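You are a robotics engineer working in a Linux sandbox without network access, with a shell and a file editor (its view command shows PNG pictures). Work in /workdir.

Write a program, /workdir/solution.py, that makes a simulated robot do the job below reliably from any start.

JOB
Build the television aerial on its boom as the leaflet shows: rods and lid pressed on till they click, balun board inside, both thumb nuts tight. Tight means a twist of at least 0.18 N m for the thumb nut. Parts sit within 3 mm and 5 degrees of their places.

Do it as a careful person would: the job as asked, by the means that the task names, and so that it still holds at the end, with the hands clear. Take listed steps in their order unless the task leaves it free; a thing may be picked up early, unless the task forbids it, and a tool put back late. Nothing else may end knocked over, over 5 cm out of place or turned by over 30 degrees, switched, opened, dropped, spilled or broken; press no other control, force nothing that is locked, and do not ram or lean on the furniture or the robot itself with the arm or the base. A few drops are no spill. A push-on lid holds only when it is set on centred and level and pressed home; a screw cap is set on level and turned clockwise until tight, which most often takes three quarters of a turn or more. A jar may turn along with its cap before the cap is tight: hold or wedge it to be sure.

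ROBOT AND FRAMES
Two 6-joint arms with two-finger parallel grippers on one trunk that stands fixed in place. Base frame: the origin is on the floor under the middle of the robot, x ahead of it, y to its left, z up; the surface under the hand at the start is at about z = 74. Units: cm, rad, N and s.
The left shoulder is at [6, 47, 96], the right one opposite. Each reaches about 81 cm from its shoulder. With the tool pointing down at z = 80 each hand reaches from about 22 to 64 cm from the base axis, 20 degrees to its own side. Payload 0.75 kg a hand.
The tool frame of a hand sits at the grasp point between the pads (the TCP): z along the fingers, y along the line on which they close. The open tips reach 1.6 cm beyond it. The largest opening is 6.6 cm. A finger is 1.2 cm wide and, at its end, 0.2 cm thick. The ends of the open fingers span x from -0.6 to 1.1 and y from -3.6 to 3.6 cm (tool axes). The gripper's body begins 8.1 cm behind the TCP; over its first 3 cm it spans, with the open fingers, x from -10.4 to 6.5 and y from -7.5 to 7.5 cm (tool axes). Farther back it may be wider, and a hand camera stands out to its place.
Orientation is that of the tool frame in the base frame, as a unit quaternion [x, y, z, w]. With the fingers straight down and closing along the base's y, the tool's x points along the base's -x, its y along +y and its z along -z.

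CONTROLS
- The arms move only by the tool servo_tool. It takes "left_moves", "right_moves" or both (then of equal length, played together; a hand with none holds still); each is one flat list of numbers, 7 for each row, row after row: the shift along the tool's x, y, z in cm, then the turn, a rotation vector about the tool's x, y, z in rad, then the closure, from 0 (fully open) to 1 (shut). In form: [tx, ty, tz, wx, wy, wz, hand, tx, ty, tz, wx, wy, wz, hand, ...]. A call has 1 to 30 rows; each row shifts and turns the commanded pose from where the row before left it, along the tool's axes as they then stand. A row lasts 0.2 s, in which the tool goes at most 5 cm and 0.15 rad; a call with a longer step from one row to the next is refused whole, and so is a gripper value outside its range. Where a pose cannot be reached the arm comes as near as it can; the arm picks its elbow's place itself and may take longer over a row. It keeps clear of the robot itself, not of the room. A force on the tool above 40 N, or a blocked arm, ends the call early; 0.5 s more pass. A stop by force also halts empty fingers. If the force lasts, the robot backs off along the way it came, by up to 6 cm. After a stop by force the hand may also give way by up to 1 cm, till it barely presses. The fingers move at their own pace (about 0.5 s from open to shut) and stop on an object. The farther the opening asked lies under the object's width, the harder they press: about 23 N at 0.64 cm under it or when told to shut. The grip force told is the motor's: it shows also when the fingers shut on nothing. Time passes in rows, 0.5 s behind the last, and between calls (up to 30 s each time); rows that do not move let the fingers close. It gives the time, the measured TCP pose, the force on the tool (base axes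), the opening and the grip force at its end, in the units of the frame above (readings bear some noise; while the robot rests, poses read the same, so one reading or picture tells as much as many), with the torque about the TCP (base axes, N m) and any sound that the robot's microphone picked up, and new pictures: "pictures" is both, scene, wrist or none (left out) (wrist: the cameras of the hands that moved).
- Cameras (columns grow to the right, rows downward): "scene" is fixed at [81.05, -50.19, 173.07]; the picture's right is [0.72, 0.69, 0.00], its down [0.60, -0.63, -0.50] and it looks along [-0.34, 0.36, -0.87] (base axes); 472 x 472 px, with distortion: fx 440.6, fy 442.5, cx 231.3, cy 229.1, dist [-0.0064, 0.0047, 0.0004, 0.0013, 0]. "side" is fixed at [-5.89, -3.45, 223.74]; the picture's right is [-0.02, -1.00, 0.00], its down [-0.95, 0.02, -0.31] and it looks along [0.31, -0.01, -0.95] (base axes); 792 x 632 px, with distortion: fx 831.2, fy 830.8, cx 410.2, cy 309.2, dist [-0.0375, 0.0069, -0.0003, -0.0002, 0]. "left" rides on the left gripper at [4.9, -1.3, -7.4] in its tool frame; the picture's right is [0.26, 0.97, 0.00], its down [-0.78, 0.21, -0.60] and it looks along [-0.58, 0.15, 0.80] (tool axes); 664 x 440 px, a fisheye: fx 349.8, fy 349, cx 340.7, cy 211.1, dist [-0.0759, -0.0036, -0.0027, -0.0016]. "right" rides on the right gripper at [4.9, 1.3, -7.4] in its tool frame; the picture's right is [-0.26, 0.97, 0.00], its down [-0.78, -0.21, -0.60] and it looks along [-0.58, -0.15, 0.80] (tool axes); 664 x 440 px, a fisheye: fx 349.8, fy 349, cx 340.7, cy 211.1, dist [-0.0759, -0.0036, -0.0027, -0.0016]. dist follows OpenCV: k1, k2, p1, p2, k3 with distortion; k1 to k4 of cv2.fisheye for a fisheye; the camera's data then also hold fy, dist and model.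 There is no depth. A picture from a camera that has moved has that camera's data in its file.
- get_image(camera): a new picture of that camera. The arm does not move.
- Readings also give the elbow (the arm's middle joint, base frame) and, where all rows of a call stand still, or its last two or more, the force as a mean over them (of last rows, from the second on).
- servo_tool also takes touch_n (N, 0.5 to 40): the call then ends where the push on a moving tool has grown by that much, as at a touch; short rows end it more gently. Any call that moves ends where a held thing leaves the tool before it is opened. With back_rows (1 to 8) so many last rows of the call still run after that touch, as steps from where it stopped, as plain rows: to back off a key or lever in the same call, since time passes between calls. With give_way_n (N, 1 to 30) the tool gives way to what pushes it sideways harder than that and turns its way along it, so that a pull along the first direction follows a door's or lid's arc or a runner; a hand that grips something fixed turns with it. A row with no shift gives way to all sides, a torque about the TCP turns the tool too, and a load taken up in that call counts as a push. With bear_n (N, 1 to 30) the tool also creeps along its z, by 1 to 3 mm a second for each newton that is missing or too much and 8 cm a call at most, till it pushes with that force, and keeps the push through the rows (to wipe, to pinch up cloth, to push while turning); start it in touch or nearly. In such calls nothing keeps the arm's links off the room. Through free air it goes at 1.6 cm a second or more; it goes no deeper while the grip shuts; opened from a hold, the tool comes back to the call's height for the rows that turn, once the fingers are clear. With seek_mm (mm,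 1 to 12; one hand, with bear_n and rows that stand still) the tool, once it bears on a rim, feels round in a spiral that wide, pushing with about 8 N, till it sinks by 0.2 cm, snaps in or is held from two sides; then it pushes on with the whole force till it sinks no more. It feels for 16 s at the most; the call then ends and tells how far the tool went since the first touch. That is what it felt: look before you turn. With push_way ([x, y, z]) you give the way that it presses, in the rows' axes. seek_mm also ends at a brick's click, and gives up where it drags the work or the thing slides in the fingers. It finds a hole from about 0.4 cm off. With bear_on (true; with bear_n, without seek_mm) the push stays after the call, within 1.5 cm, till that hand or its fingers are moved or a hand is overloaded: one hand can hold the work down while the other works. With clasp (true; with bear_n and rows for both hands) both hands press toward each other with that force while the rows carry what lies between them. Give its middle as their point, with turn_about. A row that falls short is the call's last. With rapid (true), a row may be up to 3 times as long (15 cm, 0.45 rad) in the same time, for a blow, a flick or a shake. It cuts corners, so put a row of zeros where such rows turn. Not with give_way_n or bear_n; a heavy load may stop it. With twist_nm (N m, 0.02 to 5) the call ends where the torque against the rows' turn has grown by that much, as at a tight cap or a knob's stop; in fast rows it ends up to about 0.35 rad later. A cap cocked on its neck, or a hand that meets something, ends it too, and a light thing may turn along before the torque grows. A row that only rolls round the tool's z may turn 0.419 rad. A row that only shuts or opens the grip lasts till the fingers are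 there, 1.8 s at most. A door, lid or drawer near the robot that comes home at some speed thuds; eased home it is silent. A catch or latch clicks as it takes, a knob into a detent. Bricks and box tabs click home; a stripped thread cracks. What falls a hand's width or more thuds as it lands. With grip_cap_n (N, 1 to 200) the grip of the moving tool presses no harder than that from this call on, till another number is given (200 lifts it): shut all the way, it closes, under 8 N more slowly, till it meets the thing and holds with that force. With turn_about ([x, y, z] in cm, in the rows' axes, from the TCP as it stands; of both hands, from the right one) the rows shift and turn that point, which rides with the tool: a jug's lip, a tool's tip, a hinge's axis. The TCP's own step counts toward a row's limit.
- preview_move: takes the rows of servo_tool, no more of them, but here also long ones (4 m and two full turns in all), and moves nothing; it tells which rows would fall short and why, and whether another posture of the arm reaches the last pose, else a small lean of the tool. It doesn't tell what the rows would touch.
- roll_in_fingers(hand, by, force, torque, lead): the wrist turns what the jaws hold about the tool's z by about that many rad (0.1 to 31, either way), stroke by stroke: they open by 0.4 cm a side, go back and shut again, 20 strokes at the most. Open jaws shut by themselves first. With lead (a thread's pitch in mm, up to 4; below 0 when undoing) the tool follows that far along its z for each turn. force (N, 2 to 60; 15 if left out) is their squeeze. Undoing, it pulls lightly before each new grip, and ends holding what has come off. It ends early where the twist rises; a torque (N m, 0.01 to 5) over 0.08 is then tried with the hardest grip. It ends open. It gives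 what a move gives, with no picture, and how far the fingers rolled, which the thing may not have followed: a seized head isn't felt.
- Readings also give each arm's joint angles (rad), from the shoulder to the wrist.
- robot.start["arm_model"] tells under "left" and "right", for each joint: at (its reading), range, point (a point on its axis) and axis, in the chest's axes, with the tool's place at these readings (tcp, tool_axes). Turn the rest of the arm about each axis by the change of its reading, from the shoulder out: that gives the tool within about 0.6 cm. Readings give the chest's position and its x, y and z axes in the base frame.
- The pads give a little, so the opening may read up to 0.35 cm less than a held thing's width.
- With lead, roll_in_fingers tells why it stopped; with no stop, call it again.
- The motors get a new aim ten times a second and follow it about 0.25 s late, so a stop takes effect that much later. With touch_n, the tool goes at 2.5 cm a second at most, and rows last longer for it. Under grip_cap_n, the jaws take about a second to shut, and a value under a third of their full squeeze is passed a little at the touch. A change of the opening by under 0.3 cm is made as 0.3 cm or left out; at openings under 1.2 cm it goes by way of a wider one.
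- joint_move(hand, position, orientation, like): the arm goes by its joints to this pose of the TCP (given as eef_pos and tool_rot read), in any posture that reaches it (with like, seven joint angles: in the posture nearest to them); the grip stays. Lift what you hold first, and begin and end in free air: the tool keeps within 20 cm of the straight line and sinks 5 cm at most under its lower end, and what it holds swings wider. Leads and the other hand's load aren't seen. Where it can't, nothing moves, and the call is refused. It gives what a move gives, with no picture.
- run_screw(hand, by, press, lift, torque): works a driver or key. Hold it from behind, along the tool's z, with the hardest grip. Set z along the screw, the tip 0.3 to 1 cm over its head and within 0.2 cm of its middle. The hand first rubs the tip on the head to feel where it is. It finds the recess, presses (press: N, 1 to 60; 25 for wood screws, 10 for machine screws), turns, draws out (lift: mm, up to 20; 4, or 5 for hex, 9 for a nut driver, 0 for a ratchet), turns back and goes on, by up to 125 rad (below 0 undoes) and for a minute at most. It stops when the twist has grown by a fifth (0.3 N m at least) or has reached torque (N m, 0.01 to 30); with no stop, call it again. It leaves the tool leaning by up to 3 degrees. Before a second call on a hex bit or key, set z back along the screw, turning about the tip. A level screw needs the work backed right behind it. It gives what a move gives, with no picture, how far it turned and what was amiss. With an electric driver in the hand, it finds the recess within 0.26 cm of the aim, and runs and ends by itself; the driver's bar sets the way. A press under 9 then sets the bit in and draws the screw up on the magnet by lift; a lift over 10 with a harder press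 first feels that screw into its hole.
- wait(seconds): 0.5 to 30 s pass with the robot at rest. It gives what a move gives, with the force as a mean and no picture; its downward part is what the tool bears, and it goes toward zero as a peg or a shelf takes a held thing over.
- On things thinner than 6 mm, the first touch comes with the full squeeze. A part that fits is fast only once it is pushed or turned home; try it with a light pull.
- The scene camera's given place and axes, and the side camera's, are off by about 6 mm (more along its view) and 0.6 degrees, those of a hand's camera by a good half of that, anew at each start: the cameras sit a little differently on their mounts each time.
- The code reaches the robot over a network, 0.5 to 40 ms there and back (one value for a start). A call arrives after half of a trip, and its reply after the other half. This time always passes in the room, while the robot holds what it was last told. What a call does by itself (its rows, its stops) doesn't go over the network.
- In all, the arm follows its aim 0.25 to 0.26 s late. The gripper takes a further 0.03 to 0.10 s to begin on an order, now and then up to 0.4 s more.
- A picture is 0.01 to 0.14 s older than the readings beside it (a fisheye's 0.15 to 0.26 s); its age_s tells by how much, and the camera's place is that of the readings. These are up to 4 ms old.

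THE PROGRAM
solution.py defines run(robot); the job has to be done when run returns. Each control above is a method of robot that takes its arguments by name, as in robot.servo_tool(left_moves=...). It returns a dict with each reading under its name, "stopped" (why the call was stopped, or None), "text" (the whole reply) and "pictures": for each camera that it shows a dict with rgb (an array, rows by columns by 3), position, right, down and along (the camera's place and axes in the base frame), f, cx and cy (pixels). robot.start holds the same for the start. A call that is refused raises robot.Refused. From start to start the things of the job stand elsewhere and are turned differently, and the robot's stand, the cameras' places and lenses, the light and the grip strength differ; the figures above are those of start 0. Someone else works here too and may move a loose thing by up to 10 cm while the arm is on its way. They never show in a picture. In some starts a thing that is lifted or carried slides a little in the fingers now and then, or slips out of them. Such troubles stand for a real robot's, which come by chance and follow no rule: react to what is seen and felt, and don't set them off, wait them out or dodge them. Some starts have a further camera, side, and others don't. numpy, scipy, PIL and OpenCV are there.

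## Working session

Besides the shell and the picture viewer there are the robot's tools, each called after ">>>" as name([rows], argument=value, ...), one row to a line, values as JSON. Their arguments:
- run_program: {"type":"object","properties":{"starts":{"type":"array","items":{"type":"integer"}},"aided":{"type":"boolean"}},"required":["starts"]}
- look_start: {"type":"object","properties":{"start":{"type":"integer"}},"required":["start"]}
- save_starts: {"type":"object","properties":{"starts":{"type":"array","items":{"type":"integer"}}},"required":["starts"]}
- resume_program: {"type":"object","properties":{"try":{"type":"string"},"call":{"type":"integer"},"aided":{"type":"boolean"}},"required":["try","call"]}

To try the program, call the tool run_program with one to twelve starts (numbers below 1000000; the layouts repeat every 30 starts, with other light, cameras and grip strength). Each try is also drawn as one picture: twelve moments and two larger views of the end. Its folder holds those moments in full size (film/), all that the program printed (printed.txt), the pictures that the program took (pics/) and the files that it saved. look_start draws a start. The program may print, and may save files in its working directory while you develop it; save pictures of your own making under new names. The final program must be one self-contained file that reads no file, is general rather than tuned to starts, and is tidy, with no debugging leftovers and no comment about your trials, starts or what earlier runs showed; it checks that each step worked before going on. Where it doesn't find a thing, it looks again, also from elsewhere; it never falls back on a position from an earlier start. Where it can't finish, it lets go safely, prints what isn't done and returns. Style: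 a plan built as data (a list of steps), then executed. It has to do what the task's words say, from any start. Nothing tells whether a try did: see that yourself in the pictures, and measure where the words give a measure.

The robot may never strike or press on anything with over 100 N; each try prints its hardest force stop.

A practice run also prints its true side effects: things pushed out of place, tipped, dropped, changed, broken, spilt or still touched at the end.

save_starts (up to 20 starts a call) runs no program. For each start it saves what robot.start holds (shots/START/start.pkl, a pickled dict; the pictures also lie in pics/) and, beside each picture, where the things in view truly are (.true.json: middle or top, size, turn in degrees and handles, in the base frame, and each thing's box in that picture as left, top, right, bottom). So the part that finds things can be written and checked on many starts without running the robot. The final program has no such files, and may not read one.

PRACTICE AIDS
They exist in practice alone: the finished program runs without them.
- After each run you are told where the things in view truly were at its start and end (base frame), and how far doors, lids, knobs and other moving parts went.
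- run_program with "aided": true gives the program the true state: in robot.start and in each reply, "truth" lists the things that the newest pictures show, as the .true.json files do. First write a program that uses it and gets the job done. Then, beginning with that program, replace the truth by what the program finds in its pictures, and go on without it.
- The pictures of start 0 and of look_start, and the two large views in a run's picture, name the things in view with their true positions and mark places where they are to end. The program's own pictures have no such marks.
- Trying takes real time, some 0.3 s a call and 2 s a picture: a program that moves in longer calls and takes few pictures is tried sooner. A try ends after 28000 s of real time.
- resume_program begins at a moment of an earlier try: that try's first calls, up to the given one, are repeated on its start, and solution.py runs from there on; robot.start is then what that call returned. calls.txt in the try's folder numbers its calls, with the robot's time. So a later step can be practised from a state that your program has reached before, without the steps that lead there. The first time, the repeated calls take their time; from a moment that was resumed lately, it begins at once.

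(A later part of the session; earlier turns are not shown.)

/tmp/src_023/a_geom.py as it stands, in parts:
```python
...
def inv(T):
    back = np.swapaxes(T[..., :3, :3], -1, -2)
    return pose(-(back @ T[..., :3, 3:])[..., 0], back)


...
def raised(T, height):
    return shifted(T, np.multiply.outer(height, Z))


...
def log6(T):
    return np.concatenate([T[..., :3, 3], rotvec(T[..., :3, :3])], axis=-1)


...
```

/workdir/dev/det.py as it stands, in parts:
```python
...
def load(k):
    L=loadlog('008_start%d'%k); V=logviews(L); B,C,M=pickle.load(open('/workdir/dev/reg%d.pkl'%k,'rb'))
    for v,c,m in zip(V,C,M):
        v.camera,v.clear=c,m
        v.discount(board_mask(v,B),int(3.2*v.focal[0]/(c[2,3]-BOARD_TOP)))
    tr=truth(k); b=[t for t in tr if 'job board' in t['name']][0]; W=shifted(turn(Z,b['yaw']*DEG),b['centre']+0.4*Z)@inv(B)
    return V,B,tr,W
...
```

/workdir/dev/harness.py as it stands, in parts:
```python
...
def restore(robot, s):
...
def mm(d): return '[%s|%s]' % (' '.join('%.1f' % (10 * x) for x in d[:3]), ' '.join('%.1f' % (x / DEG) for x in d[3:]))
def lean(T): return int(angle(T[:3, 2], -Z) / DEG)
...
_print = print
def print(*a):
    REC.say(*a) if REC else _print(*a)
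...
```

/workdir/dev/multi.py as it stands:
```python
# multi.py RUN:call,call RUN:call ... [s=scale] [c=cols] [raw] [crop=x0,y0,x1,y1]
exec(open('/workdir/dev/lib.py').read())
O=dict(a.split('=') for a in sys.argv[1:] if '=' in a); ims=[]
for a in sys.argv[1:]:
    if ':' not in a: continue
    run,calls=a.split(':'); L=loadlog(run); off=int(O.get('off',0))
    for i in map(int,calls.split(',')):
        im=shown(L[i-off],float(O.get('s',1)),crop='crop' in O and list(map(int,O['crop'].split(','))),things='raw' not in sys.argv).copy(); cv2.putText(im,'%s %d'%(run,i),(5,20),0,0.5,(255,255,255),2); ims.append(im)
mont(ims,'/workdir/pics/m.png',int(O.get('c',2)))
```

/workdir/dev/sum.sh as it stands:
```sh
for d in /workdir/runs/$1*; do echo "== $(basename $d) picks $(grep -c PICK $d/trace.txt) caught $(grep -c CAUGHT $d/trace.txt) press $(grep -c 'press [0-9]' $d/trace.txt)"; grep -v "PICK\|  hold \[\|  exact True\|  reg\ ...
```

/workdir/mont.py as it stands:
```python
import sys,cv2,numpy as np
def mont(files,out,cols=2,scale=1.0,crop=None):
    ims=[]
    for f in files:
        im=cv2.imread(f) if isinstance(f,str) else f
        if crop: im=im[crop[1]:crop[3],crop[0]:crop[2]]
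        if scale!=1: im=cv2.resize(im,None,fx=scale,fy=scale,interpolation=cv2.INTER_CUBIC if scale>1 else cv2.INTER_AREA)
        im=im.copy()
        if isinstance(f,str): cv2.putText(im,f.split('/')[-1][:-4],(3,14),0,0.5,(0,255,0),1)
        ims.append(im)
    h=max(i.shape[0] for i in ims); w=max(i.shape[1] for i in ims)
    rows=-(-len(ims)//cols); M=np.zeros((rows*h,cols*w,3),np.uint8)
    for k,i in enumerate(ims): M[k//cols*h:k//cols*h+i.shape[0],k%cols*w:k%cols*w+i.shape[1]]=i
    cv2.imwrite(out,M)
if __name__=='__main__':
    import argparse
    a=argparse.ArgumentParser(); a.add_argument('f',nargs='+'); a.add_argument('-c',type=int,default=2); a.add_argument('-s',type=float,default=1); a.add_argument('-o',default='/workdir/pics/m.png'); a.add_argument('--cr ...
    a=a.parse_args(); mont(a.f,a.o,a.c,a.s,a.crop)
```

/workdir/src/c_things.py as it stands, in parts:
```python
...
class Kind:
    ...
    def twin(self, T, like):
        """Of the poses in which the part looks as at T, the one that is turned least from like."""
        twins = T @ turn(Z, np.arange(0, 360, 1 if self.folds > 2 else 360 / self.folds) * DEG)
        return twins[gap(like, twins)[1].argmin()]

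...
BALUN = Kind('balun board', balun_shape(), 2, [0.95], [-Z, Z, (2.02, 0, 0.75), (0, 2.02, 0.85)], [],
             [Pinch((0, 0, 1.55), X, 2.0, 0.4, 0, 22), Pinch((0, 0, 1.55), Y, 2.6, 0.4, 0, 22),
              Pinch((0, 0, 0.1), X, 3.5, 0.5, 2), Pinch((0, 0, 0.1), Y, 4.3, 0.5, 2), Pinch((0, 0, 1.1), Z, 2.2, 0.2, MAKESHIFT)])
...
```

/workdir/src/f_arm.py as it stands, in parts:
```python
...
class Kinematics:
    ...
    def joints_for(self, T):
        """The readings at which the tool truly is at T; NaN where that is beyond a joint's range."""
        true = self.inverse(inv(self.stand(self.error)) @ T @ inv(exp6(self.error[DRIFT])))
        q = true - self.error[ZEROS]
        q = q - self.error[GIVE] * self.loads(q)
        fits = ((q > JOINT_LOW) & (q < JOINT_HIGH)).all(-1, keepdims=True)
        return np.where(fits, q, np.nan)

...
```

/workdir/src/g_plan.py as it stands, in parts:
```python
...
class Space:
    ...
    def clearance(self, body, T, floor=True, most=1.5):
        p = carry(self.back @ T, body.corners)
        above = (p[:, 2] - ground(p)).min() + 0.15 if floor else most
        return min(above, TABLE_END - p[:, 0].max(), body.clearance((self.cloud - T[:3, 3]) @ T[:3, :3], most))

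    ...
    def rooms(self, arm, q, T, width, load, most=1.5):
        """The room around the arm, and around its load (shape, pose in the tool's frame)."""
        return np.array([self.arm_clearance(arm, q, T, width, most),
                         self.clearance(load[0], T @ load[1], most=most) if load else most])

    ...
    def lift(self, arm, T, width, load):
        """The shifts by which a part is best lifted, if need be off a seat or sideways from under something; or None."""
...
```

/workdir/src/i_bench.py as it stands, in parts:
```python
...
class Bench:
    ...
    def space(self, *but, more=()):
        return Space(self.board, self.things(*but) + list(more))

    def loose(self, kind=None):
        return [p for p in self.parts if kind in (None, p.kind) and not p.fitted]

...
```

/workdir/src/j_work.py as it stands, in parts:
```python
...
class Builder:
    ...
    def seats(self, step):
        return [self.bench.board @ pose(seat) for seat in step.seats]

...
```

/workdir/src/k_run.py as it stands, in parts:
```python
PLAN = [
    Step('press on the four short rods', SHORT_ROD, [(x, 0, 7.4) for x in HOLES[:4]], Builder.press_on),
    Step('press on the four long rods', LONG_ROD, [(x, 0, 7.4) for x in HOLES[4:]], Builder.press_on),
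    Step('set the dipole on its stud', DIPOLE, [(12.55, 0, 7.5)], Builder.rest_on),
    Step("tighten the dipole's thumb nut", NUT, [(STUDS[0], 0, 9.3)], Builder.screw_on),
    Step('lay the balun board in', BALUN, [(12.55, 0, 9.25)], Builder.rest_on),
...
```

>>> run_program(starts=[141,148], aided=true)

```text
start 141: the program ran to its end; ended at 2001 s after 1004 calls; force stops 0; side effects: none; picture: runs/033_start141/film.png
truly, at the start (base frame, cm): dipole middle [51.3, 32.8, 76.2], turned 84.0 degrees; balun board middle [31.6, 16.2, 75.9], turned -1.0 degrees; reflector grid middle [49.0, -37.3, 80.2], turned -90.0 degrees; short director rod middle [34.0, 23.9, 75.7], turned -83.0 degrees; short director rod middle [34.0, 4.0, 75.7], turned 114.0 degrees; short director rod middle [33.3, -19.6, 75.7], turned 67.0 degrees; short director rod middle [32.2, -47.9, 75.6], turned -90.0 degrees; long director rod middle [58.6, 19.3, 75.7], turned -144.0 degrees; long director rod middle [54.8, 1.3, 75.7], turned -13.0 degrees; long director rod middle [55.7, -19.9, 75.7], turned 31.0 degrees; long director rod middle [47.5, -44.5, 75.7], turned 89.0 degrees; dipole lid middle [32.1, 41.9, 76.1], turned -26.0 degrees; thumb nut middle [35.9, -28.6, 76.1], turned 101.0 degrees; thumb nut middle [37.4, -10.9, 76.1], turned 118.0 degrees; aerial boom middle [46.0, -2.5, 80.0], turned -90.0 degrees; blue job board middle [46.0, -2.5, 74.4], turned -90.0 degrees
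truly, at the end (base frame, cm): dipole middle [45.8, -16.5, 83.7], turned -90.0 degrees; balun board middle [45.8, -14.9, 85.2], turned -90.0 degrees; reflector grid middle [45.7, -25.9, 83.5], turned -90.0 degrees; short director rod middle [34.0, 23.9, 75.7], turned -83.0 degrees; short director rod middle [34.1, 4.1, 75.7], turned 114.0 degrees; short director rod middle [33.4, -19.5, 75.7], turned 67.0 degrees; short director rod middle [32.0, -48.6, 75.4], turned -103.0 degrees; long director rod middle [58.6, 19.3, 75.7], turned -144.0 degrees; long director rod middle [54.9, 1.4, 75.7], turned -13.0 degrees; long director rod middle [55.8, -19.8, 75.7], turned 30.0 degrees; long director rod middle [47.7, -44.4, 75.7], turned 89.0 degrees; dipole lid middle [45.8, -14.9, 85.7], turned -90.0 degrees; thumb nut middle [45.8, -19.4, 85.8], turned 53.0 degrees; thumb nut middle [45.7, -28.1, 86.3], turned -111.0 degrees; aerial boom middle [45.9, -2.4, 80.0], turned -90.0 degrees; blue job board middle [46.1, -2.4, 74.4], turned -90.0 degrees
lution.py", line 900, in stand_still
    return self.servo(np.zeros((rows, 6)), **options)
           ~~~~~~~~~~^^^^^^^^^^^^^^^^^^^^^^^^^^^^^^^^
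  File "solution.py", line 897, in servo
    return self.take(self.robot.servo_tool(**{self.side + '_moves': rows.ravel().tolist()}, **options))
                     ~~~~~~~~~~~~~~~~~~~~~^^^^^^^^^^^^^^^^^^^^^^^^^^^^^^^^^^^^^^^^^^^^^^^^^^^^^^^^^^^^
  File "solution.py", line 2334, in g
    if s.log[-1]['r'].get('t', 0) > s.limit: raise SystemExit('time cap')
                                             ^^^^^^^^^^^^^^^^^^^^^^^^^^^^
SystemExit: time cap

start 148: the program ran to its end; ended at 1165 s after 508 calls; force stops 0; side effects: none; picture: runs/033_start148/film.png
truly, at the start (base frame, cm): dipole middle [59.2, 40.2, 76.2], turned 72.0 degrees; balun board middle [29.1, 44.9, 75.9], turned 178.0 degrees; reflector grid middle [43.8, -43.8, 80.2], turned -91.0 degrees; short director rod middle [37.4, 15.9, 75.7], turned 174.0 degrees; short director rod middle [30.4, 2.2, 75.7], turned 11.0 degrees; short director rod middle [32.3, -11.5, 76.3], turned 0.0 degrees; short director rod middle [48.5, -34.1, 75.7], turned 89.0 degrees; long director rod middle [59.7, 22.5, 76.3], turned 0.0 degrees; long director rod middle [57.1, 4.4, 75.7], turned -160.0 degrees; long director rod middle [56.8, -24.6, 75.7], turned 42.0 degrees; long director rod middle [54.0, -38.0, 76.3], turned 90.0 degrees; dipole lid middle [28.7, 29.4, 76.1], turned -96.0 degrees; thumb nut middle [32.5, -37.1, 76.1], turned 95.0 degrees; thumb nut middle [38.8, -20.5, 76.1], turned 79.0 degrees; aerial boom middle [46.0, 2.5, 80.0], turned -90.0 degrees; blue job board middle [46.0, 2.5, 74.4], turned -90.0 degrees
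truly, at the end (base frame, cm): dipole middle [46.0, -11.6, 83.7], turned -90.0 degrees; balun board middle [46.0, -10.1, 85.2], turned 90.0 degrees; reflector grid middle [46.0, -21.0, 83.5], turned -90.0 degrees; short director rod middle [37.4, 15.9, 75.7], turned 174.0 degrees; short director rod middle [30.4, 2.2, 75.7], turned 11.0 degrees; short director rod middle [32.3, -11.5, 76.3], turned 0.0 degrees; short director rod middle [48.6, -34.1, 75.7], turned 86.0 degrees; long director rod middle [59.7, 22.5, 76.3], turned 0.0 degrees; long director rod middle [57.1, 4.4, 75.7], turned -160.0 degrees; long director rod middle [56.8, -24.6, 75.7], turned 42.0 degrees; long director rod middle [35.7, 5.5, 76.3], turned -150.0 degrees; dipole lid middle [46.0, -10.0, 85.7], turned 90.0 degrees; thumb nut middle [46.0, -23.2, 85.8], turned 83.0 degrees; thumb nut middle [46.0, -14.5, 85.8], turned 86.0 degrees
```

```bash
cd /workdir; sh dev/sum.sh 033 70; grep -v "  reg\|SOUND heard snap" runs/033_start141/trace.txt | cut -c1-150 | head -150
```

```text
== 033_start141 picks 31 caught 37 press 9
57 166 DROP dipole [ 0.11 -0.06  0.34]
60 169 set the dipole on its stud: dropped on purpose
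66 182 stock 14
107 282 stock 14
131 334 DROP thumb nut [-0.12 -0.02 -0.15]
134 337 tighten the dipole's thumb nut: dropped on purpose
140 348 stock 13
145 360 stock 13
150 374 stock 13
154 387 stock 14
191 459 tighten the dipole's thumb nut: the thumb nut does not go on
233 537 tighten the dipole's thumb nut: the thumb nut does not go on
279 618 tighten the dipole's thumb nut: the thumb nut does not go on
323 699 tighten the dipole's thumb nut: the thumb nut does not go on
367 778 tighten the dipole's thumb nut: the thumb nut does not go on
407 861 tighten the dipole's thumb nut: the thumb nut does not go on
450 941 tighten the dipole's thumb nut: the thumb nut does not go on
497 1031 tighten the dipole's thumb nut: the thumb nut does not go on
542 1114 tighten the dipole's thumb nut: the thumb nut does not go on
630 1271 STOP stopped in row 4 (right hand): the torque grew by the amount asked; the commanded pose is now the measured one
642 1281 twists True 0.05 [-0.02 -0.04  0.18  0.15  0.19  0.22  0.31  0.32]
670 1338 DROP balun board [ 0.12 -0.03 -0.49]
673 1341 lay the balun board in: dropped on purpose
679 1352 stock 14
727 1458 DROP lid [ 0.22  0.11 -0.34]
730 1461 press on the lid: dropped on purpose
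736 1474 stock 14
771 1546 DROP reflector [-0.06 -0.18 -0.27]
774 1550 set the reflector on its stud: dropped on purpose
780 1561 stock 14
873 1755 tighten the reflector's thumb nut: the thumb nut does not go on
915 1832 tighten the reflector's thumb nut: the thumb nut does not go on
957 1915 tighten the reflector's thumb nut: the thumb nut does not go on
1004 2001 Traceback (most recent call last):
  File "solution.py", line 2422, in harness
    else: main(REC)
          ~~~~^^^^^
  File "solution.py", line 2447, in main
    if not b.complete(step): print('Not done', step.what); break
           ~~~~~~~~~~^^^^^^
  File "solution.py", line 2284, in complete
    self.advance(step)
    ~~~~~~~~~~~~^^^^^^
  File "solution.py", line 2382, in g
    r = f(*a, **kw)
  File "solution.py", line 2267, in advance
    self.fit_on(part, hop, step.fasten)
    ~~~~~~~~~~~^^^^^^^^^^^^^^^^^^^^^^^^
  File "solution.py", line 2156, in fit_on
    fasten(self, arm, seat)
    ~~~~~~^^^^^^^^^^^^^^^^^
  File "solution.py", line 2113, in screw_on
    if not self.spin_down(arm, begin, forth - back, idle):
           ~~~~~~~~~~~~~~^^^^^^^^^^^^^^^^^^^^^^^^^^^^^^^^
  File "solution.py", line 2382, in g
    r = f(*a, **kw)
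  File "solution.py", line 2132, in spin_down
    self.regrip(arm, begin, 0.15 if turned else 0.1)
    ~~~~~~~~~~~^^^^^^^^^^^^^^^^^^^^^^^^^^^^^^^^^^^^^
  File "solution.py", line 2127, in regrip
    arm.set_opening(0)
    ~~~~~~~~~~~~~~~^^^
  File "solution.py", line 904, in set_opening
    return self.stand_still(**options)
           ~~~~~~~~~~~~~~~~^^^^^^^^^^^
  File "solution.py", line 900, in stand_still
    return self.servo(np.zeros((rows, 6)), **options)
           ~~~~~~~~~~^^^^^^^^^^^^^^^^^^^^^^^^^^^^^^^^
  File "solution.py", line 897, in servo
    return self.take(self.robot.servo_tool(**{self.side + '_moves': rows.ravel().tolist()}, **options))
== 033_start148 picks 21 caught 0 press 9
61 170 DROP dipole [ 0.12 -0.05 -0.02]
64 173 set the dipole on its stud: dropped on purpose
70 187 stock 14
124 308 DROP thumb nut [-0.06  0.03  0.06]
127 311 tighten the dipole's thumb nut: dropped on purpose
133 322 stock 14
193 447 STOP stopped in row 18 (right hand): the torque grew by the amount asked; the commanded pose is now the measured one
203 456 twists True 0.07 [-0.04 -0.04  0.01  0.18  0.17  0.22  0.3   0.32]
233 512 DROP balun board [-0.04 -0.13  0.32]
236 515 lay the balun board in: dropped on purpose
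242 525 stock 14
242 525 lay the balun board in: no way to bring a balun board to its place
246 566 stock 14
246 566 lay the balun board in: no way to bring a balun board to its place
250 606 stock 14
295 700 DROP lid [-0.11  0.14  0.1 ]
298 704 press on the lid: dropped on purpose
304 718 stock 14
329 776 STOP stopped in row 7 (right hand): the held thing left the tool; the commanded pose is now the measured one
329 776 set the reflector on its stud: stopped in row 7 (right hand): the held thing left the tool; the commanded pose is now the measured one
336 787 stock 14
338 808 set the reflector on its stud: the long rod lies differently
383 926 stock 14
493 1147 STOP stopped in row 11 (right hand): the torque grew by the amount asked; the commanded pose is now the measured one
504 1156 twists True 0.08 [-0.01  0.   -0.04  0.04  0.22  0.27  0.29  0.34]
18 39 calibrated left 1598 6 [ 0.96 -0.91  0.06] [ 0.54  0.74 -0.49 -2.13  2.3  -0.93]
33 79 calibrated right 1196 6 [ 0.04 -0.77  0.1 ] [ 0.75  0.01  0.15 -3.69 -0.97 -1.94]
34 86 stock 14
34 86 PICK dipole left at [52. 30.] lean 49 40 w 2.6 to [36. -7. 77.]
36 120   exact True [-1.6 0.1 -0.5|0.1 0.4 0.0] sup 0.80 fill 0.93 n 363
43 135   hold [0.6 0.1 0.3|-0.1 -0.1 -0.1] sup 0.90 fill 0.93 n 438 w 2.55
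46 140 PICK dipole right at [36. -7.] lean 59 30 w 2.6 to [ 46. -16.  82.]
49 150   exact True [-1.3 -1.0 0.1|0.5 -1.4 -0.1] sup 0.59 fill 0.86 n 405
55 163   hold [-0.2 -0.1 0.3|0.1 0.5 0.1] sup 0.92 fill 0.87 n 415 w 2.55
57 166 DROP dipole [ 0.11 -0.06  0.34]
60 169 set the dipole on its stud: dropped on purpose
66 182 stock 14
66 182 PICK dipole right at [ 46. -16.] lean 9 9 w 2.6 to [ 33. -39.  75.]
68 208   exact True [0.9 -0.4 1.1|-0.3 -0.5 0.1] sup 0.90 fill 0.90 n 251
74 219   hold [0.2 0.1 -0.1|0.1 0.1 -0.3] sup 0.85 fill 0.91 n 208 w 2.55
78 225 PICK dipole right at [ 33. -39.] lean 9 9 w 2.6 to [ 46. -16.  82.]
80 227   exact True [0.9 -0.1 -0.4|-0.1 -0.5 -0.1] sup 0.89 fill 0.87 n 254
85 237   hold [0.1 0.1 0.2|0.1 -0.0 -0.3] sup 0.82 fill 0.93 n 208 w 2.55
87 240 gate 2 [-0.8 0.2 12.5|-0.0 -0.1 0.3] [-0.5 -0.7  3. ]
89 243 press 2 [-0.8 0.1 0.7|-0.0 -0.1 -0.0] [0.45, 0.74, 6.62]
92 246 FITTED [-0.4 0.0 0.5|0.2 -0.5 0.1] [  0.91 212.93   0.91]
92 246 PICK thumb nut right at [ 36. -28.] lean 0 0 w 2.56 to [32. -7. 76.]
94 256   exact True [2.0 2.8 -0.4|-0.7 -0.9 0.2] sup 0.87 fill 0.98 n 74
100 270   hold [-0.9 -0.2 2.5|-0.1 1.0 -0.5] sup 0.88 fill 0.95 n 93 w 2.4
107 282 stock 14
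107 282 PICK thumb nut left at [32. -7.] lean 39 50 w 2.56 to [37. -9. 75.]
110 294   exact True [-1.3 1.6 -0.1|0.4 0.9 -0.0] sup 0.78 fill 0.91 n 76
117 308   hold [-0.0 0.0 0.6|0.0 -0.4 -0.0] sup 0.78 fill 0.95 n 77 w 2.4
121 313 PICK thumb nut right at [38. -9.] lean 0 0 w 2.56 to [ 47. -20.  84.]
124 324   exact True [3.3 -0.2 0.3|0.5 1.2 0.2] sup 0.92 fill 0.90 n 52
130 333   hold [0.4 0.1 1.4|0.1 -0.5 -0.0] sup 0.95 fill 0.99 n 61 w 2.4
131 334 DROP thumb nut [-0.12 -0.02 -0.15]
134 337 tighten the dipole's thumb nut: dropped on purpose
140 348 stock 13
145 360 stock 13
150 374 stock 13
154 387 stock 14
154 387 PICK thumb nut right at [ 47. -21.] lean 4 0 w 2.56 to [ 47. -20.  84.]
156 398   exact True [-1.0 -0.5 4.3|0.9 3.6 -0.1] sup 0.97 fill 0.96 n 51
161 405   hold [-0.3 0.2 3.4|-0.3 -0.8 -0.0] sup 0.83 fill 0.92 n 62 w 2.4
161 405 sweep [-2.4  2.4]
170 421 CAUGHT 9 [-0.6 0.9 11.7|0.4 0.3 0.2] [5.  2.7 1.7]
172 423   hold [-0.0 -0.0 0.1|-0.0 0.7 0.0] sup 0.88 fill 0.92 n 62 w 2.4
180 440 CAUGHT 8 [-1.1 0.8 11.8|0.5 0.4 0.0] [3.9 1.8 1.6]
182 442   hold [-0.0 -0.0 0.0|-0.0 0.3 0.0] sup 0.90 fill 0.93 n 62 w 2.4
190 458 CAUGHT 8 [-0.8 1.3 11.5|0.4 0.3 0.3] [ 1.2  0.8 -1.1]
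191 459 tighten the dipole's thumb nut: the thumb nut does not go on
192 460   hold [-0.0 -0.0 -0.0|0.0 0.3 0.0] sup 0.84 fill 0.93 n 63 w 2.4
194 465   hold [0.0 0.0 0.0|0.0 0.0 -0.0] sup 0.87 fill 0.94 n 63 w 2.4
197 469 PICK thumb nut right at [ 37. -29.] lean 0 0 w 2.56 to [ 47. -20.  84.]
199 476   exact True [-0.3 0.3 1.3|0.9 0.1 -0.0] sup 0.89 fill 0.92 n 52
204 484   hold [1.2 0.0 0.8|0.1 -0.6 -0.0] sup 0.86 fill 0.93 n 64 w 2.4
204 484 sweep [-2.4  2.4]
212 500 CAUGHT 8 [-1.0 1.3 11.0|0.5 0.3 0.1] [4.7 1.7 1.7]
214 502   hold [-0.1 -0.0 0.1|0.1 -0.3 0.0] sup 0.88 fill 0.92 n 64 w 2.4
221 517 CAUGHT 7 [-0.8 0.0 10.7|0.1 0.2 0.0] [3.5 1.4 0.8]
223 520   hold [0.1 -0.0 0.1|0.0 1.2 0.0] sup 0.91 fill 0.93 n 65 w 2.4
232 536 CAUGHT 9 [-0.5 -2.9 9.5|-0.4 -0.1 0.2] [1.  1.2 2.7]
233 537 tighten the dipole's thumb nut: the thumb nut does not go on
234 538   hold [-0.0 -0.1 0.1|0.0 1.4 0.0] sup 0.96 fill 0.92 n 67 w 2.4
236 543   hold [-0.1 0.0 0.0|0.1 0.1 -0.0] sup 0.82 fill 0.94 n 67 w 2.4
241 548 PICK thumb nut right at [ 37. -29.] lean 0 0 w 2.56 to [ 47. -20.  84.]
243 555   exact True [-2.2 0.4 1.7|0.7 -0.4 -0.2] sup 0.92 fill 0.95 n 52
250 565   hold [-0.2 0.0 0.3|0.1 -0.9 -0.0] sup 0.88 fill 0.95 n 64 w 2.4
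250 565 sweep [-2.4  2.3]
256 580 CAUGHT 6 [0.4 -3.0 10.0|-0.5 -0.1 -0.1] [-1.2 -1.3  2.3]
258 582   hold [-0.1 -0.0 0.1|0.1 0.9 0.0] sup 0.89 fill 0.99 n 65 w 2.4
265 597 CAUGHT 7 [-1.2 1.1 10.9|0.2 0.4 0.1] [4.4 2.3 1.3]
267 599   hold [0.2 0.0 -0.1|0.1 1.7 -0.0] sup 0.83 fill 0.97 n 67 w 2.4
278 617 CAUGHT 11 [-0.2 -1.4 10.7|-0.0 -0.0 0.4] [1.3 0.8 3.6]
279 618 tighten the dipole's thumb nut: the thumb nut does not go on
280 619   hold [-0.0 -0.0 0.0|0.1 1.0 0.0] sup 0.82 fill 0.98 n 67 w 2.4
282 625   hold [-0.0 -0.0 0.1|0.0 0.3 0.0] sup 0.83 fill 0.94 n 67 w 2.4
285 629 PICK thumb nut right at [ 37. -29.] lean 0 0 w 2.56 to [ 47. -20.  84.]
287 636   exact True [0.5 -0.5 1.6|0.5 -0.6 -0.4] sup 0.92 fill 0.95 n 52
293 645   hold [0.6 0.1 0.9|0.2 -0.7 -0.0] sup 0.90 fill 0.91 n 64 w 2.4
293 645 sweep [-2.4  1.7]
303 662 CAUGHT 10 [-0.6 1.4 11.8|0.2 0.4 -0.0] [2.3 1.3 1.5]
305 664   hold [-0.0 -0.0 0.2|0.1 -0.2 0.0] sup 0.85 fill 0.94 n 64 w 2.4
314 681 CAUGHT 9 [-0.8 1.4 11.7|0.4 0.5 0.0] [2.4 0.8 1. ]
316 683   hold [-0.1 -0.0 0.1|0.0 0.0 0.0] sup 0.85 fill 0.94 n 64 w 2.4
322 697 CAUGHT 6 [-1.1 1.2 11.7|0.7 0.4 0.1] [2.7 0.5 1.3]
323 699 tighten the dipole's thumb nut: the thumb nut does not go on
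324 699   hold [-0.0 -0.0 0.0|0.0 0.1 0.0] sup 0.87 fill 0.94 n 64 w 2.4
326 704   hold [0.0 -0.0 -0.1|0.1 0.1 0.0] sup 0.87 fill 0.92 n 64 w 2.4
329 708 PICK thumb nut right at [ 37. -29.] lean 0 0 w 2.56 to [ 47. -20.  84.]
331 715   exact True [-0.3 -2.1 1.5|0.2 -1.3 -0.4] sup 0.94 fill 0.94 n 52
337 724   hold [-0.4 0.1 1.1|0.1 -0.6 -0.0] sup 0.91 fill 0.90 n 63 w 2.4
337 724 sweep [-2.4  1.2]
347 742 CAUGHT 10 [-0.1 0.9 13.3|0.4 0.3 0.3] [1.4 0.7 1.2]
349 744   hold [-0.2 -0.0 0.4|0.0 -0.2 0.0] sup 0.88 fill 0.92 n 63 w 2.4
356 759 CAUGHT 7 [-1.0 1.5 12.6|0.5 0.4 0.1] [1.8 1.2 1.7]
358 761   hold [-0.1 -0.0 0.2|0.0 0.0 0.0] sup 0.83 fill 0.94 n 63 w 2.4
366 777 CAUGHT 8 [-1.3 1.3 12.1|0.2 0.5 0.1] [2.  0.3 2.3]
367 778 tighten the dipole's thumb nut: the thumb nut does not go on
368 779   hold [-0.1 -0.0 0.1|0.0 0.1 0.0] sup 0.91 fill 0.94 n 63 w 2.4
370 784   hold [0.0 -0.1 0.0|0.1 0.0 0.0] sup 0.88 fill 0.94 n 64 w 2.4
373 789 PICK thumb nut right at [ 37. -29.] lean 0 0 w 2.56 to [ 47. -20.  84.]
375 801   exact True [2.1 0.6 3.1|-0.4 1.2 -0.4] sup 0.95 fill 0.95 n 52
381 810   hold [-0.0 0.1 2.0|0.1 -0.6 -0.0] sup 0.92 fill 0.69 n 61 w 2.4
381 810 sweep [-1.4  2.4]
388 825 CAUGHT 7 [-1.3 0.9 12.1|0.2 0.3 0.4] [3.4 2.2 2.2]
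390 827   hold [-0.0 0.0 -0.0|0.0 -0.0 0.0] sup 0.88 fill 0.72 n 61 w 2.4
397 842 CAUGHT 7 [-0.2 1.2 11.9|0.2 0.2 0.3] [2.3 0.7 1.9]
399 844   hold [0.0 0.0 -0.0|0.0 -0.0 -0.0] sup 0.85 fill 0.69 n 61 w 2.4
406 860 CAUGHT 7 [-0.8 0.5 12.3|0.4 0.4 0.3] [2.1 1.9 1.8]
407 861 tighten the dipole's thumb nut: the thumb nut does not go on
408 862   hold [0.0 0.0 -0.0|-0.0 -0.0 -0.0] sup 0.89 fill 0.74 n 61 w 2.4
410 868   hold [-0.0 -0.0 -0.0|0.0 -0.1 0.0] sup 0.93 fill 0.75 n 61 w 2.4
413 872 PICK thumb nut right at [ 38. -29.] lean 0 0 w 2.56 to [ 47. -20.  84.]
415 879   exact True [1.8 2.4 2.3|-1.1 0.7 -0.2] sup 0.95 fill 0.94 n 52
420 887   hold [-0.6 0.1 1.9|0.2 -0.8 -0.0] sup 0.86 fill 0.98 n 63 w 2.4
420 887 sweep [-0.9  2.4]
428 903 CAUGHT 8 [-0.5 0.2 12.3|0.4 0.1 0.3] [2.5 1.  2.7]
430 905   hold [-0.0 -0.0 0.1|0.0 -0.1 0.0] sup 0.79 fill 0.98 n 63 w 2.4
438 921 CAUGHT 8 [-1.5 0.2 11.9|0.4 0.1 0.0] [0.7 1.6 0.1]
440 923   hold [-0.0 -0.0 -0.0|0.0 -0.1 0.0] sup 0.88 fill 0.99 n 63 w 2.4
449 940 CAUGHT 9 [-0.8 1.1 11.9|0.5 0.1 0.2] [1.8 0.6 1.8]
450 941 tighten the dipole's thumb nut: the thumb nut does not go on
451 942   hold [-0.1 -0.0 0.1|0.0 -0.1 0.0] sup 0.86 fill 0.99 n 64 w 2.4
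453 947   hold [-0.0 -0.0 0.1|-0.0 0.0 0.0] sup 0.86 fill 0.97 n 64 w 2.4
458 953 PICK thumb nut right at [ 38. -29.] lean 0 0 w 2.56 to [ 47. -20.  84.]
461 966   exact True [-3.0 -1.9 1.1|-0.4 -0.9 -0.4] sup 0.92 fill 0.95 n 53
468 976   hold [-0.4 0.1 0.7|0.2 -1.0 -0.0] sup 0.89 fill 0.95 n 62 w 2.4
468 976 sweep [-2.4  0.7]
475 993 CAUGHT 7 [-0.4 0.7 12.6|0.3 0.2 -0.2] [ 0.6 -0.5  1.8]
477 995   hold [-0.2 0.0 0.3|0.1 -0.1 -0.0] sup 0.90 fill 0.96 n 61 w 2.4
488 1013 CAUGHT 11 [-0.1 1.5 12.6|0.4 0.1 0.3] [1.4 0.9 1.5]
490 1015   hold [-0.1 -0.0 0.1|0.1 -0.0 0.0] sup 0.93 fill 0.96 n 61 w 2.4
496 1030 CAUGHT 6 [-0.2 1.5 12.1|0.4 0.1 0.2] [2.8 1.1 2.7]
497 1031 tighten the dipole's thumb nut: the thumb nut does not go on
498 1032   hold [-0.0 -0.0 0.1|0.0 0.0 0.0] sup 0.93 fill 0.96 n 61 w 2.4
500 1037   hold [0.0 -0.0 0.0|0.1 0.0 0.0] sup 0.92 fill 0.94 n 61 w 2.4
505 1043 PICK thumb nut right at [ 37. -29.] lean 0 0 w 2.56 to [ 47. -20.  84.]
507 1049   exact True [-0.8 -0.2 2.3|-1.2 -0.6 -0.4] sup 0.94 fill 0.95 n 53
513 1058   hold [-1.0 -0.0 1.9|0.4 -0.6 -0.0] sup 0.86 fill 0.97 n 64 w 2.4
513 1058 sweep [-2.4  0.2]
522 1077 CAUGHT 9 [1.0 1.2 11.9|0.5 -0.2 -0.1] [1.  1.5 1.3]
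524 1079   hold [-0.1 0.1 -0.1|-0.0 -0.1 -0.0] sup 0.94 fill 0.98 n 64 w 2.4
532 1095 CAUGHT 8 [0.8 1.3 12.1|0.3 -0.4 0.3] [3.4 1.1 2.8]
534 1097   hold [0.1 0.0 -0.1|0.1 0.0 -0.0] sup 0.92 fill 0.97 n 64 w 2.4
541 1112 CAUGHT 7 [0.2 1.2 12.2|0.4 0.0 0.2] [1.  0.  2.1]
542 1114 tighten the dipole's thumb nut: the thumb nut does not go on
543 1114   hold [0.0 0.0 -0.0|0.0 -0.1 -0.0] sup 0.92 fill 0.98 n 64 w 2.4
545 1120   hold [0.0 0.0 0.0|0.1 0.0 -0.0] sup 0.87 fill 0.97 n 64 w 2.4
550 1126 PICK thumb nut right at [ 38. -29.] lean 0 0 w 2.56 to [ 47. -20.  84.]
553 1142   exact True [0.5 -1.2 1.1|-0.9 0.1 0.0] sup 0.90 fill 0.93 n 55
559 1151   hold [-0.7 0.2 0.1|0.4 -1.6 -0.0] sup 0.82 fill 0.83 n 61 w 2.4
559 1151 sweep [-0.4  2.4]
562 1159 gate 3 [0.3 -2.0 5.7|-0.1 -0.0 -0.2] [ 3.5  2.8 -2.2]
```

```bash
cd /workdir && export OMP_NUM_THREADS=1 && python3 - <<'EOF'
import pickle
L=pickle.load(open('/workdir/runs/033_start141/log.pkl','rb')); last={}
for i,e in enumerate(L):
    for x in e['r'].get('truth') or []:
        if x['name'] in('aerial boom','dipole','blue job board') :
            k=(tuple(x['centre']),x['yaw'],x['tilt'])
            if last.get(x['name'])!=k: print(i,round(e['r'].get('t',0)),x['name'],k); last[x['name']]=k
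print([x for x in L[0]['r']['truth'] if x['name']=='aerial boom'])
EOF
python3 dev/multi.py 033_start141:161,204,337,559 s=1.4 c=2 crop=100,0,620,400
```

```text
0 0 dipole ((51.3, 32.8, 76.2), 84.0, 0)
0 0 aerial boom ((46.0, -2.5, 80.0), -90.0, 0)
0 0 blue job board ((46.0, -2.5, 74.4), -90.0, 0)
40 126 dipole ((51.3, 32.7, 76.2), 84.0, 0)
41 133 dipole ((34.7, -5.3, 83.4), -44.0, 90)
42 134 dipole ((34.1, -5.2, 80.8), -43.0, 89)
43 135 dipole ((34.0, -5.2, 80.8), -45.0, 89)
44 138 dipole ((34.0, -5.5, 79.0), -31.0, 89)
45 139 dipole ((33.9, -5.5, 78.9), 150.0, 90)
53 156 dipole ((33.9, -5.6, 78.9), -121.0, 90)
54 163 dipole ((46.2, -16.9, 86.7), -90.0, 1)
55 163 dipole ((46.2, -16.9, 86.6), -90.0, 1)
56 165 dipole ((46.1, -16.9, 86.5), -90.0, 1)
57 166 dipole ((46.1, -16.9, 86.6), -90.0, 1)
58 167 dipole ((46.0, -16.6, 83.7), -90.0, 0)
72 214 dipole ((46.0, -16.7, 83.7), -90.0, 0)
73 219 dipole ((32.1, -39.5, 78.2), -105.0, 0)
75 222 dipole ((32.5, -39.4, 76.3), -105.0, 0)
76 222 dipole ((32.4, -39.4, 76.2), -105.0, 0)
84 237 dipole ((46.1, -16.5, 86.4), -89.0, 1)
85 237 dipole ((46.1, -16.5, 86.3), -89.0, 1)
86 239 dipole ((46.1, -16.5, 85.6), -90.0, 1)
87 240 dipole ((46.1, -16.5, 84.9), -90.0, 1)
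88 242 dipole ((46.0, -16.5, 83.8), -90.0, 0)
89 243 dipole ((46.1, -16.5, 83.7), -90.0, 0)
90 244 dipole ((46.0, -16.5, 83.7), -90.0, 0)
160 404 dipole ((45.3, -16.6, 83.7), -91.0, 0)
160 404 aerial boom ((45.6, -2.6, 80.0), -91.0, 0)
185 450 aerial boom ((45.6, -2.5, 80.0), -91.0, 0)
206 488 dipole ((45.4, -16.6, 83.7), -91.0, 0)
314 681 aerial boom ((45.7, -2.5, 80.0), -91.0, 0)
322 697 dipole ((45.4, -16.5, 83.7), -91.0, 0)
397 842 dipole ((45.5, -16.5, 83.7), -91.0, 0)
575 1179 blue job board ((46.1, -2.5, 74.4), -90.0, 0)
585 1194 blue job board ((46.1, -2.4, 74.4), -90.0, 0)
594 1208 dipole ((45.6, -16.5, 83.7), -91.0, 0)
598 1214 aerial boom ((45.8, -2.5, 80.0), -91.0, 0)
888 1782 dipole ((45.7, -16.5, 83.7), -91.0, 0)
980 1958 aerial boom ((45.9, -2.5, 80.0), -91.0, 0)
991 1979 aerial boom ((45.8, -2.5, 80.0), -91.0, 0)
993 1983 aerial boom ((45.9, -2.4, 80.0), -91.0, 0)
998 1990 dipole ((45.8, -16.5, 83.7), -91.0, 0)
998 1990 aerial boom ((45.9, -2.4, 80.0), -90.0, 0)
1002 1998 dipole ((45.8, -16.5, 83.7), -90.0, 0)
[{'name': 'aerial boom', 'centre': [46.0, -2.5, 80.0], 'size': [55.2, 8.0, 10.5], 'yaw': -90.0, 'tilt': 0, 'foot_top_z': [74.8, 85.3]}]
```

View /workdir/pics/m.png

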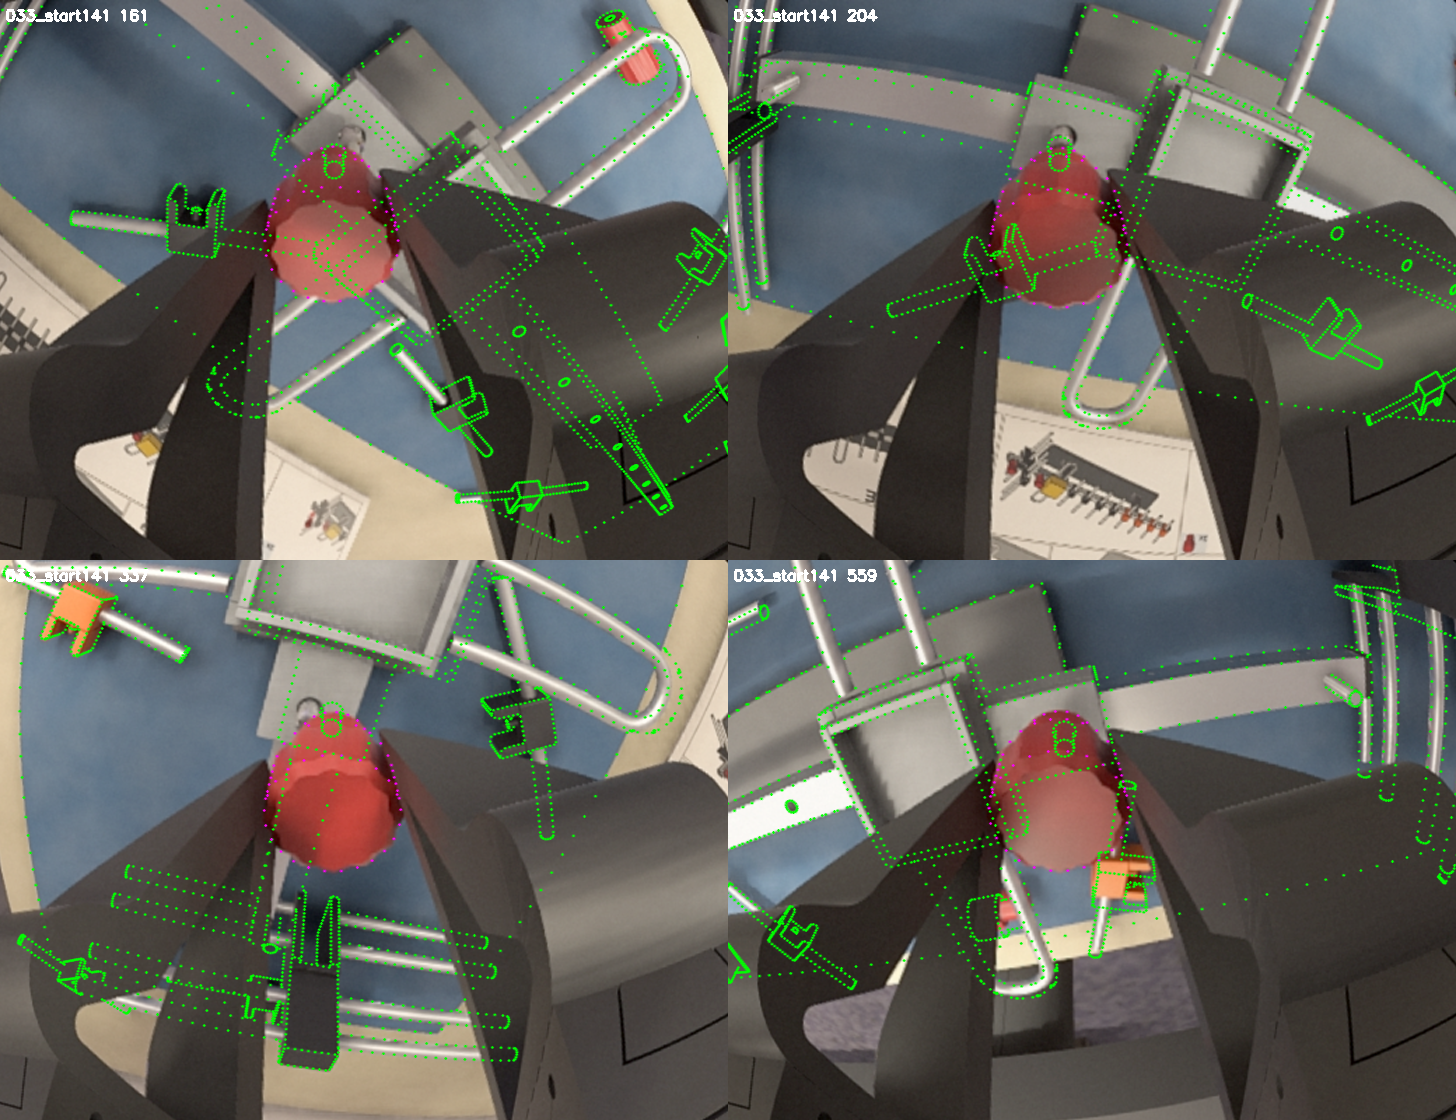

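```bash
cd /workdir && export OMP_NUM_THREADS=1 && python3 - <<'EOF'
import pickle,glob
for r in sorted(glob.glob('/workdir/runs/02[3-9]*')+glob.glob('/workdir/runs/03[0-2]*')):
    try: L=pickle.load(open(r+'/log.pkl','rb'))
    except Exception: continue
    last={}; out=[]
    for i,e in enumerate(L):
        for x in e['r'].get('truth') or []:
            if x['name'] in('aerial boom','blue job board') :
                k=(tuple(x['centre'][:2]),x['yaw'])
                if last.get(x['name'],k)!=k: out.append((i,x['name'][:4],k))
                last[x['name']]=k
    print(r[-12:],len(L),out[:2],out[2:][-1:])
EOF
python3 - <<'EOF'
exec(open('/workdir/dev/lib.py').read())
S=pickle.load(open('/workdir/runs/033_start148/states.pkl','rb'))
for k in (242,246,250):
    b=restore(None,S[k]); part=b.bench.loose(BALUN)[0]; sp=b.bench.space(part); seat=b.seats(PLAN[4])[0]
    _print(k,mm(log6(inv(seat)@BALUN.twin(part.T,seat))),[round(sp.clearance(BALUN.shape,raised(part.T,h),floor=False),2) for h in (0,.3,.6,1,1.5,2,3)])
    for g in BALUN.grasps:
        T=part.T@g.T; arm=b.arms[1]; q=arm.joints_for(T)
        if g.lean and lean(T)<15 and not np.isnan(q).any(): _print('   ',g.width,lean(T),sp.rooms(arm,q,T,g.opening,(BALUN.shape,inv(g.T))),sp.lift(arm,T,g.width,(BALUN.shape,inv(g.T))) is not None)
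EOF
```

```text
/023_start43 750 [] []
/023_start44 780 [] []
/023_start46 706 [] []
/023_start47 691 [] []
/023_start48 773 [] []
/023_start49 765 [] []
/023_start50 719 [(648, 'aeri', ((46.1, 2.5), -90.0)), (657, 'aeri', ((46.0, 2.5), -90.0))] []
/023_start53 591 [] []
/024_start51 385 [] []
/024_start52 261 [] []
/025_start30 412 [] []
/025_start33 721 [(642, 'aeri', ((46.1, -12.5), -90.0)), (648, 'aeri', ((46.0, -12.5), -90.0))] []
/025_start36 816 [] []
/025_start37 780 [(502, 'aeri', ((51.1, -7.5), -90.0)), (530, 'aeri', ((51.0, -7.5), -90.0))] [(721, 'aeri', ((51.0, -7.5), -90.0))]
/025_start41 780 [(528, 'aeri', ((45.9, 2.5), -90.0)), (544, 'aeri', ((46.0, 2.5), -90.0))] []
/026_start33 100 [] []
/027_start31 786 [] []
/027_start38 746 [] []
/027_start45 788 [] []
/027_start53 783 [] []
/027_start60 773 [(530, 'aeri', ((45.9, -2.5), -90.0)), (545, 'aeri', ((46.0, -2.5), -90.0))] []
/028_start81 758 [(694, 'aeri', ((45.9, -2.5), -90.0)), (715, 'aeri', ((46.0, -2.5), -90.0))] []
/028_start82 670 [] []
/028_start84 800 [] []
/028_start85 830 [(565, 'aeri', ((46.1, -7.5), -90.0)), (570, 'aeri', ((46.0, -7.5), -90.0))] []
/028_start86 797 [] []
/029_start62 361 [] []
/029_start65 398 [] []
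/029_start87 318 [] []
/029_start88 304 [] []
/029_start89 361 [] []
030_start112 700 [(491, 'aeri', ((45.9, -7.5), -90.0)), (502, 'aeri', ((46.0, -7.5), -90.0))] []
030_start114 768 [] []
030_start117 922 [] []
030_start118 777 [] []
030_start119 721 [(466, 'aeri', ((46.1, 2.5), -90.0)), (494, 'aeri', ((46.0, 2.5), -90.0))] [(504, 'aeri', ((46.0, 2.5), -90.0))]
031_start117 218 [] []
032_start125 1124 [] []
032_start128 859 [] []
032_start133 738 [] []
032_start139 952 [(875, 'aeri', ((46.1, -12.5), -90.0))] []
242 [0.1 0.1 0.9|-0.0 -0.6 -0.0] [np.float64(0.11), np.float64(0.11), np.float64(0.11), np.float64(0.13), np.float64(0.52), np.float64(1.02), np.float64(1.4)]
    2.0 10 [0.13 0.11] True
    2.0 10 [0.1  0.11] True
    2.0 10 [0.13 0.11] True
    2.0 10 [0.11 0.11] True
    2.0 0 [0.18 0.11] True
    2.0 0 [0.18 0.11] True
    2.6 10 [0.15 0.11] True
    2.6 9 [0.14 0.11] True
    2.6 10 [0.15 0.11] True
    2.6 9 [0.15 0.11] True
    2.6 0 [0.19 0.11] True
    2.6 0 [0.19 0.11] True
246 [-0.1 0.9 0.3|1.7 -0.6 -0.4] [np.float64(0.01), np.float64(0.03), np.float64(0.04), np.float64(0.03), np.float64(0.39), np.float64(0.88), np.float64(1.42)]
    2.0 8 [0.07 0.01] True
    2.0 11 [0.08 0.01] True
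    2.0 8 [0.07 0.01] True
    2.0 11 [0.08 0.01] True
    2.0 1 [0.09 0.01] True
    2.0 1 [0.09 0.01] True
    2.6 10 [0.14 0.01] True
    2.6 9 [0.12 0.01] True
    2.6 10 [0.14 0.01] True
    2.6 9 [0.13 0.01] True
    2.6 1 [0.19 0.01] True
    2.6 1 [0.19 0.01] True
250 [-0.0 1.0 0.5|1.6 -0.7 -0.3] [np.float64(0.03), np.float64(0.02), np.float64(0.03), np.float64(0.04), np.float64(0.42), np.float64(0.9), np.float64(1.4)]
    2.0 8 [0.1  0.03] True
    2.0 11 [0.1  0.03] True
    2.0 8 [0.1  0.03] True
    2.0 11 [0.1  0.03] True
    2.0 1 [0.11 0.03] True
    2.0 1 [0.11 0.03] True
    2.6 10 [0.16 0.03] True
    2.6 9 [0.12 0.03] True
    2.6 10 [0.16 0.03] True
    2.6 9 [0.13 0.03] True
    2.6 1 [0.21 0.03] True
    2.6 1 [0.21 0.03] True
```

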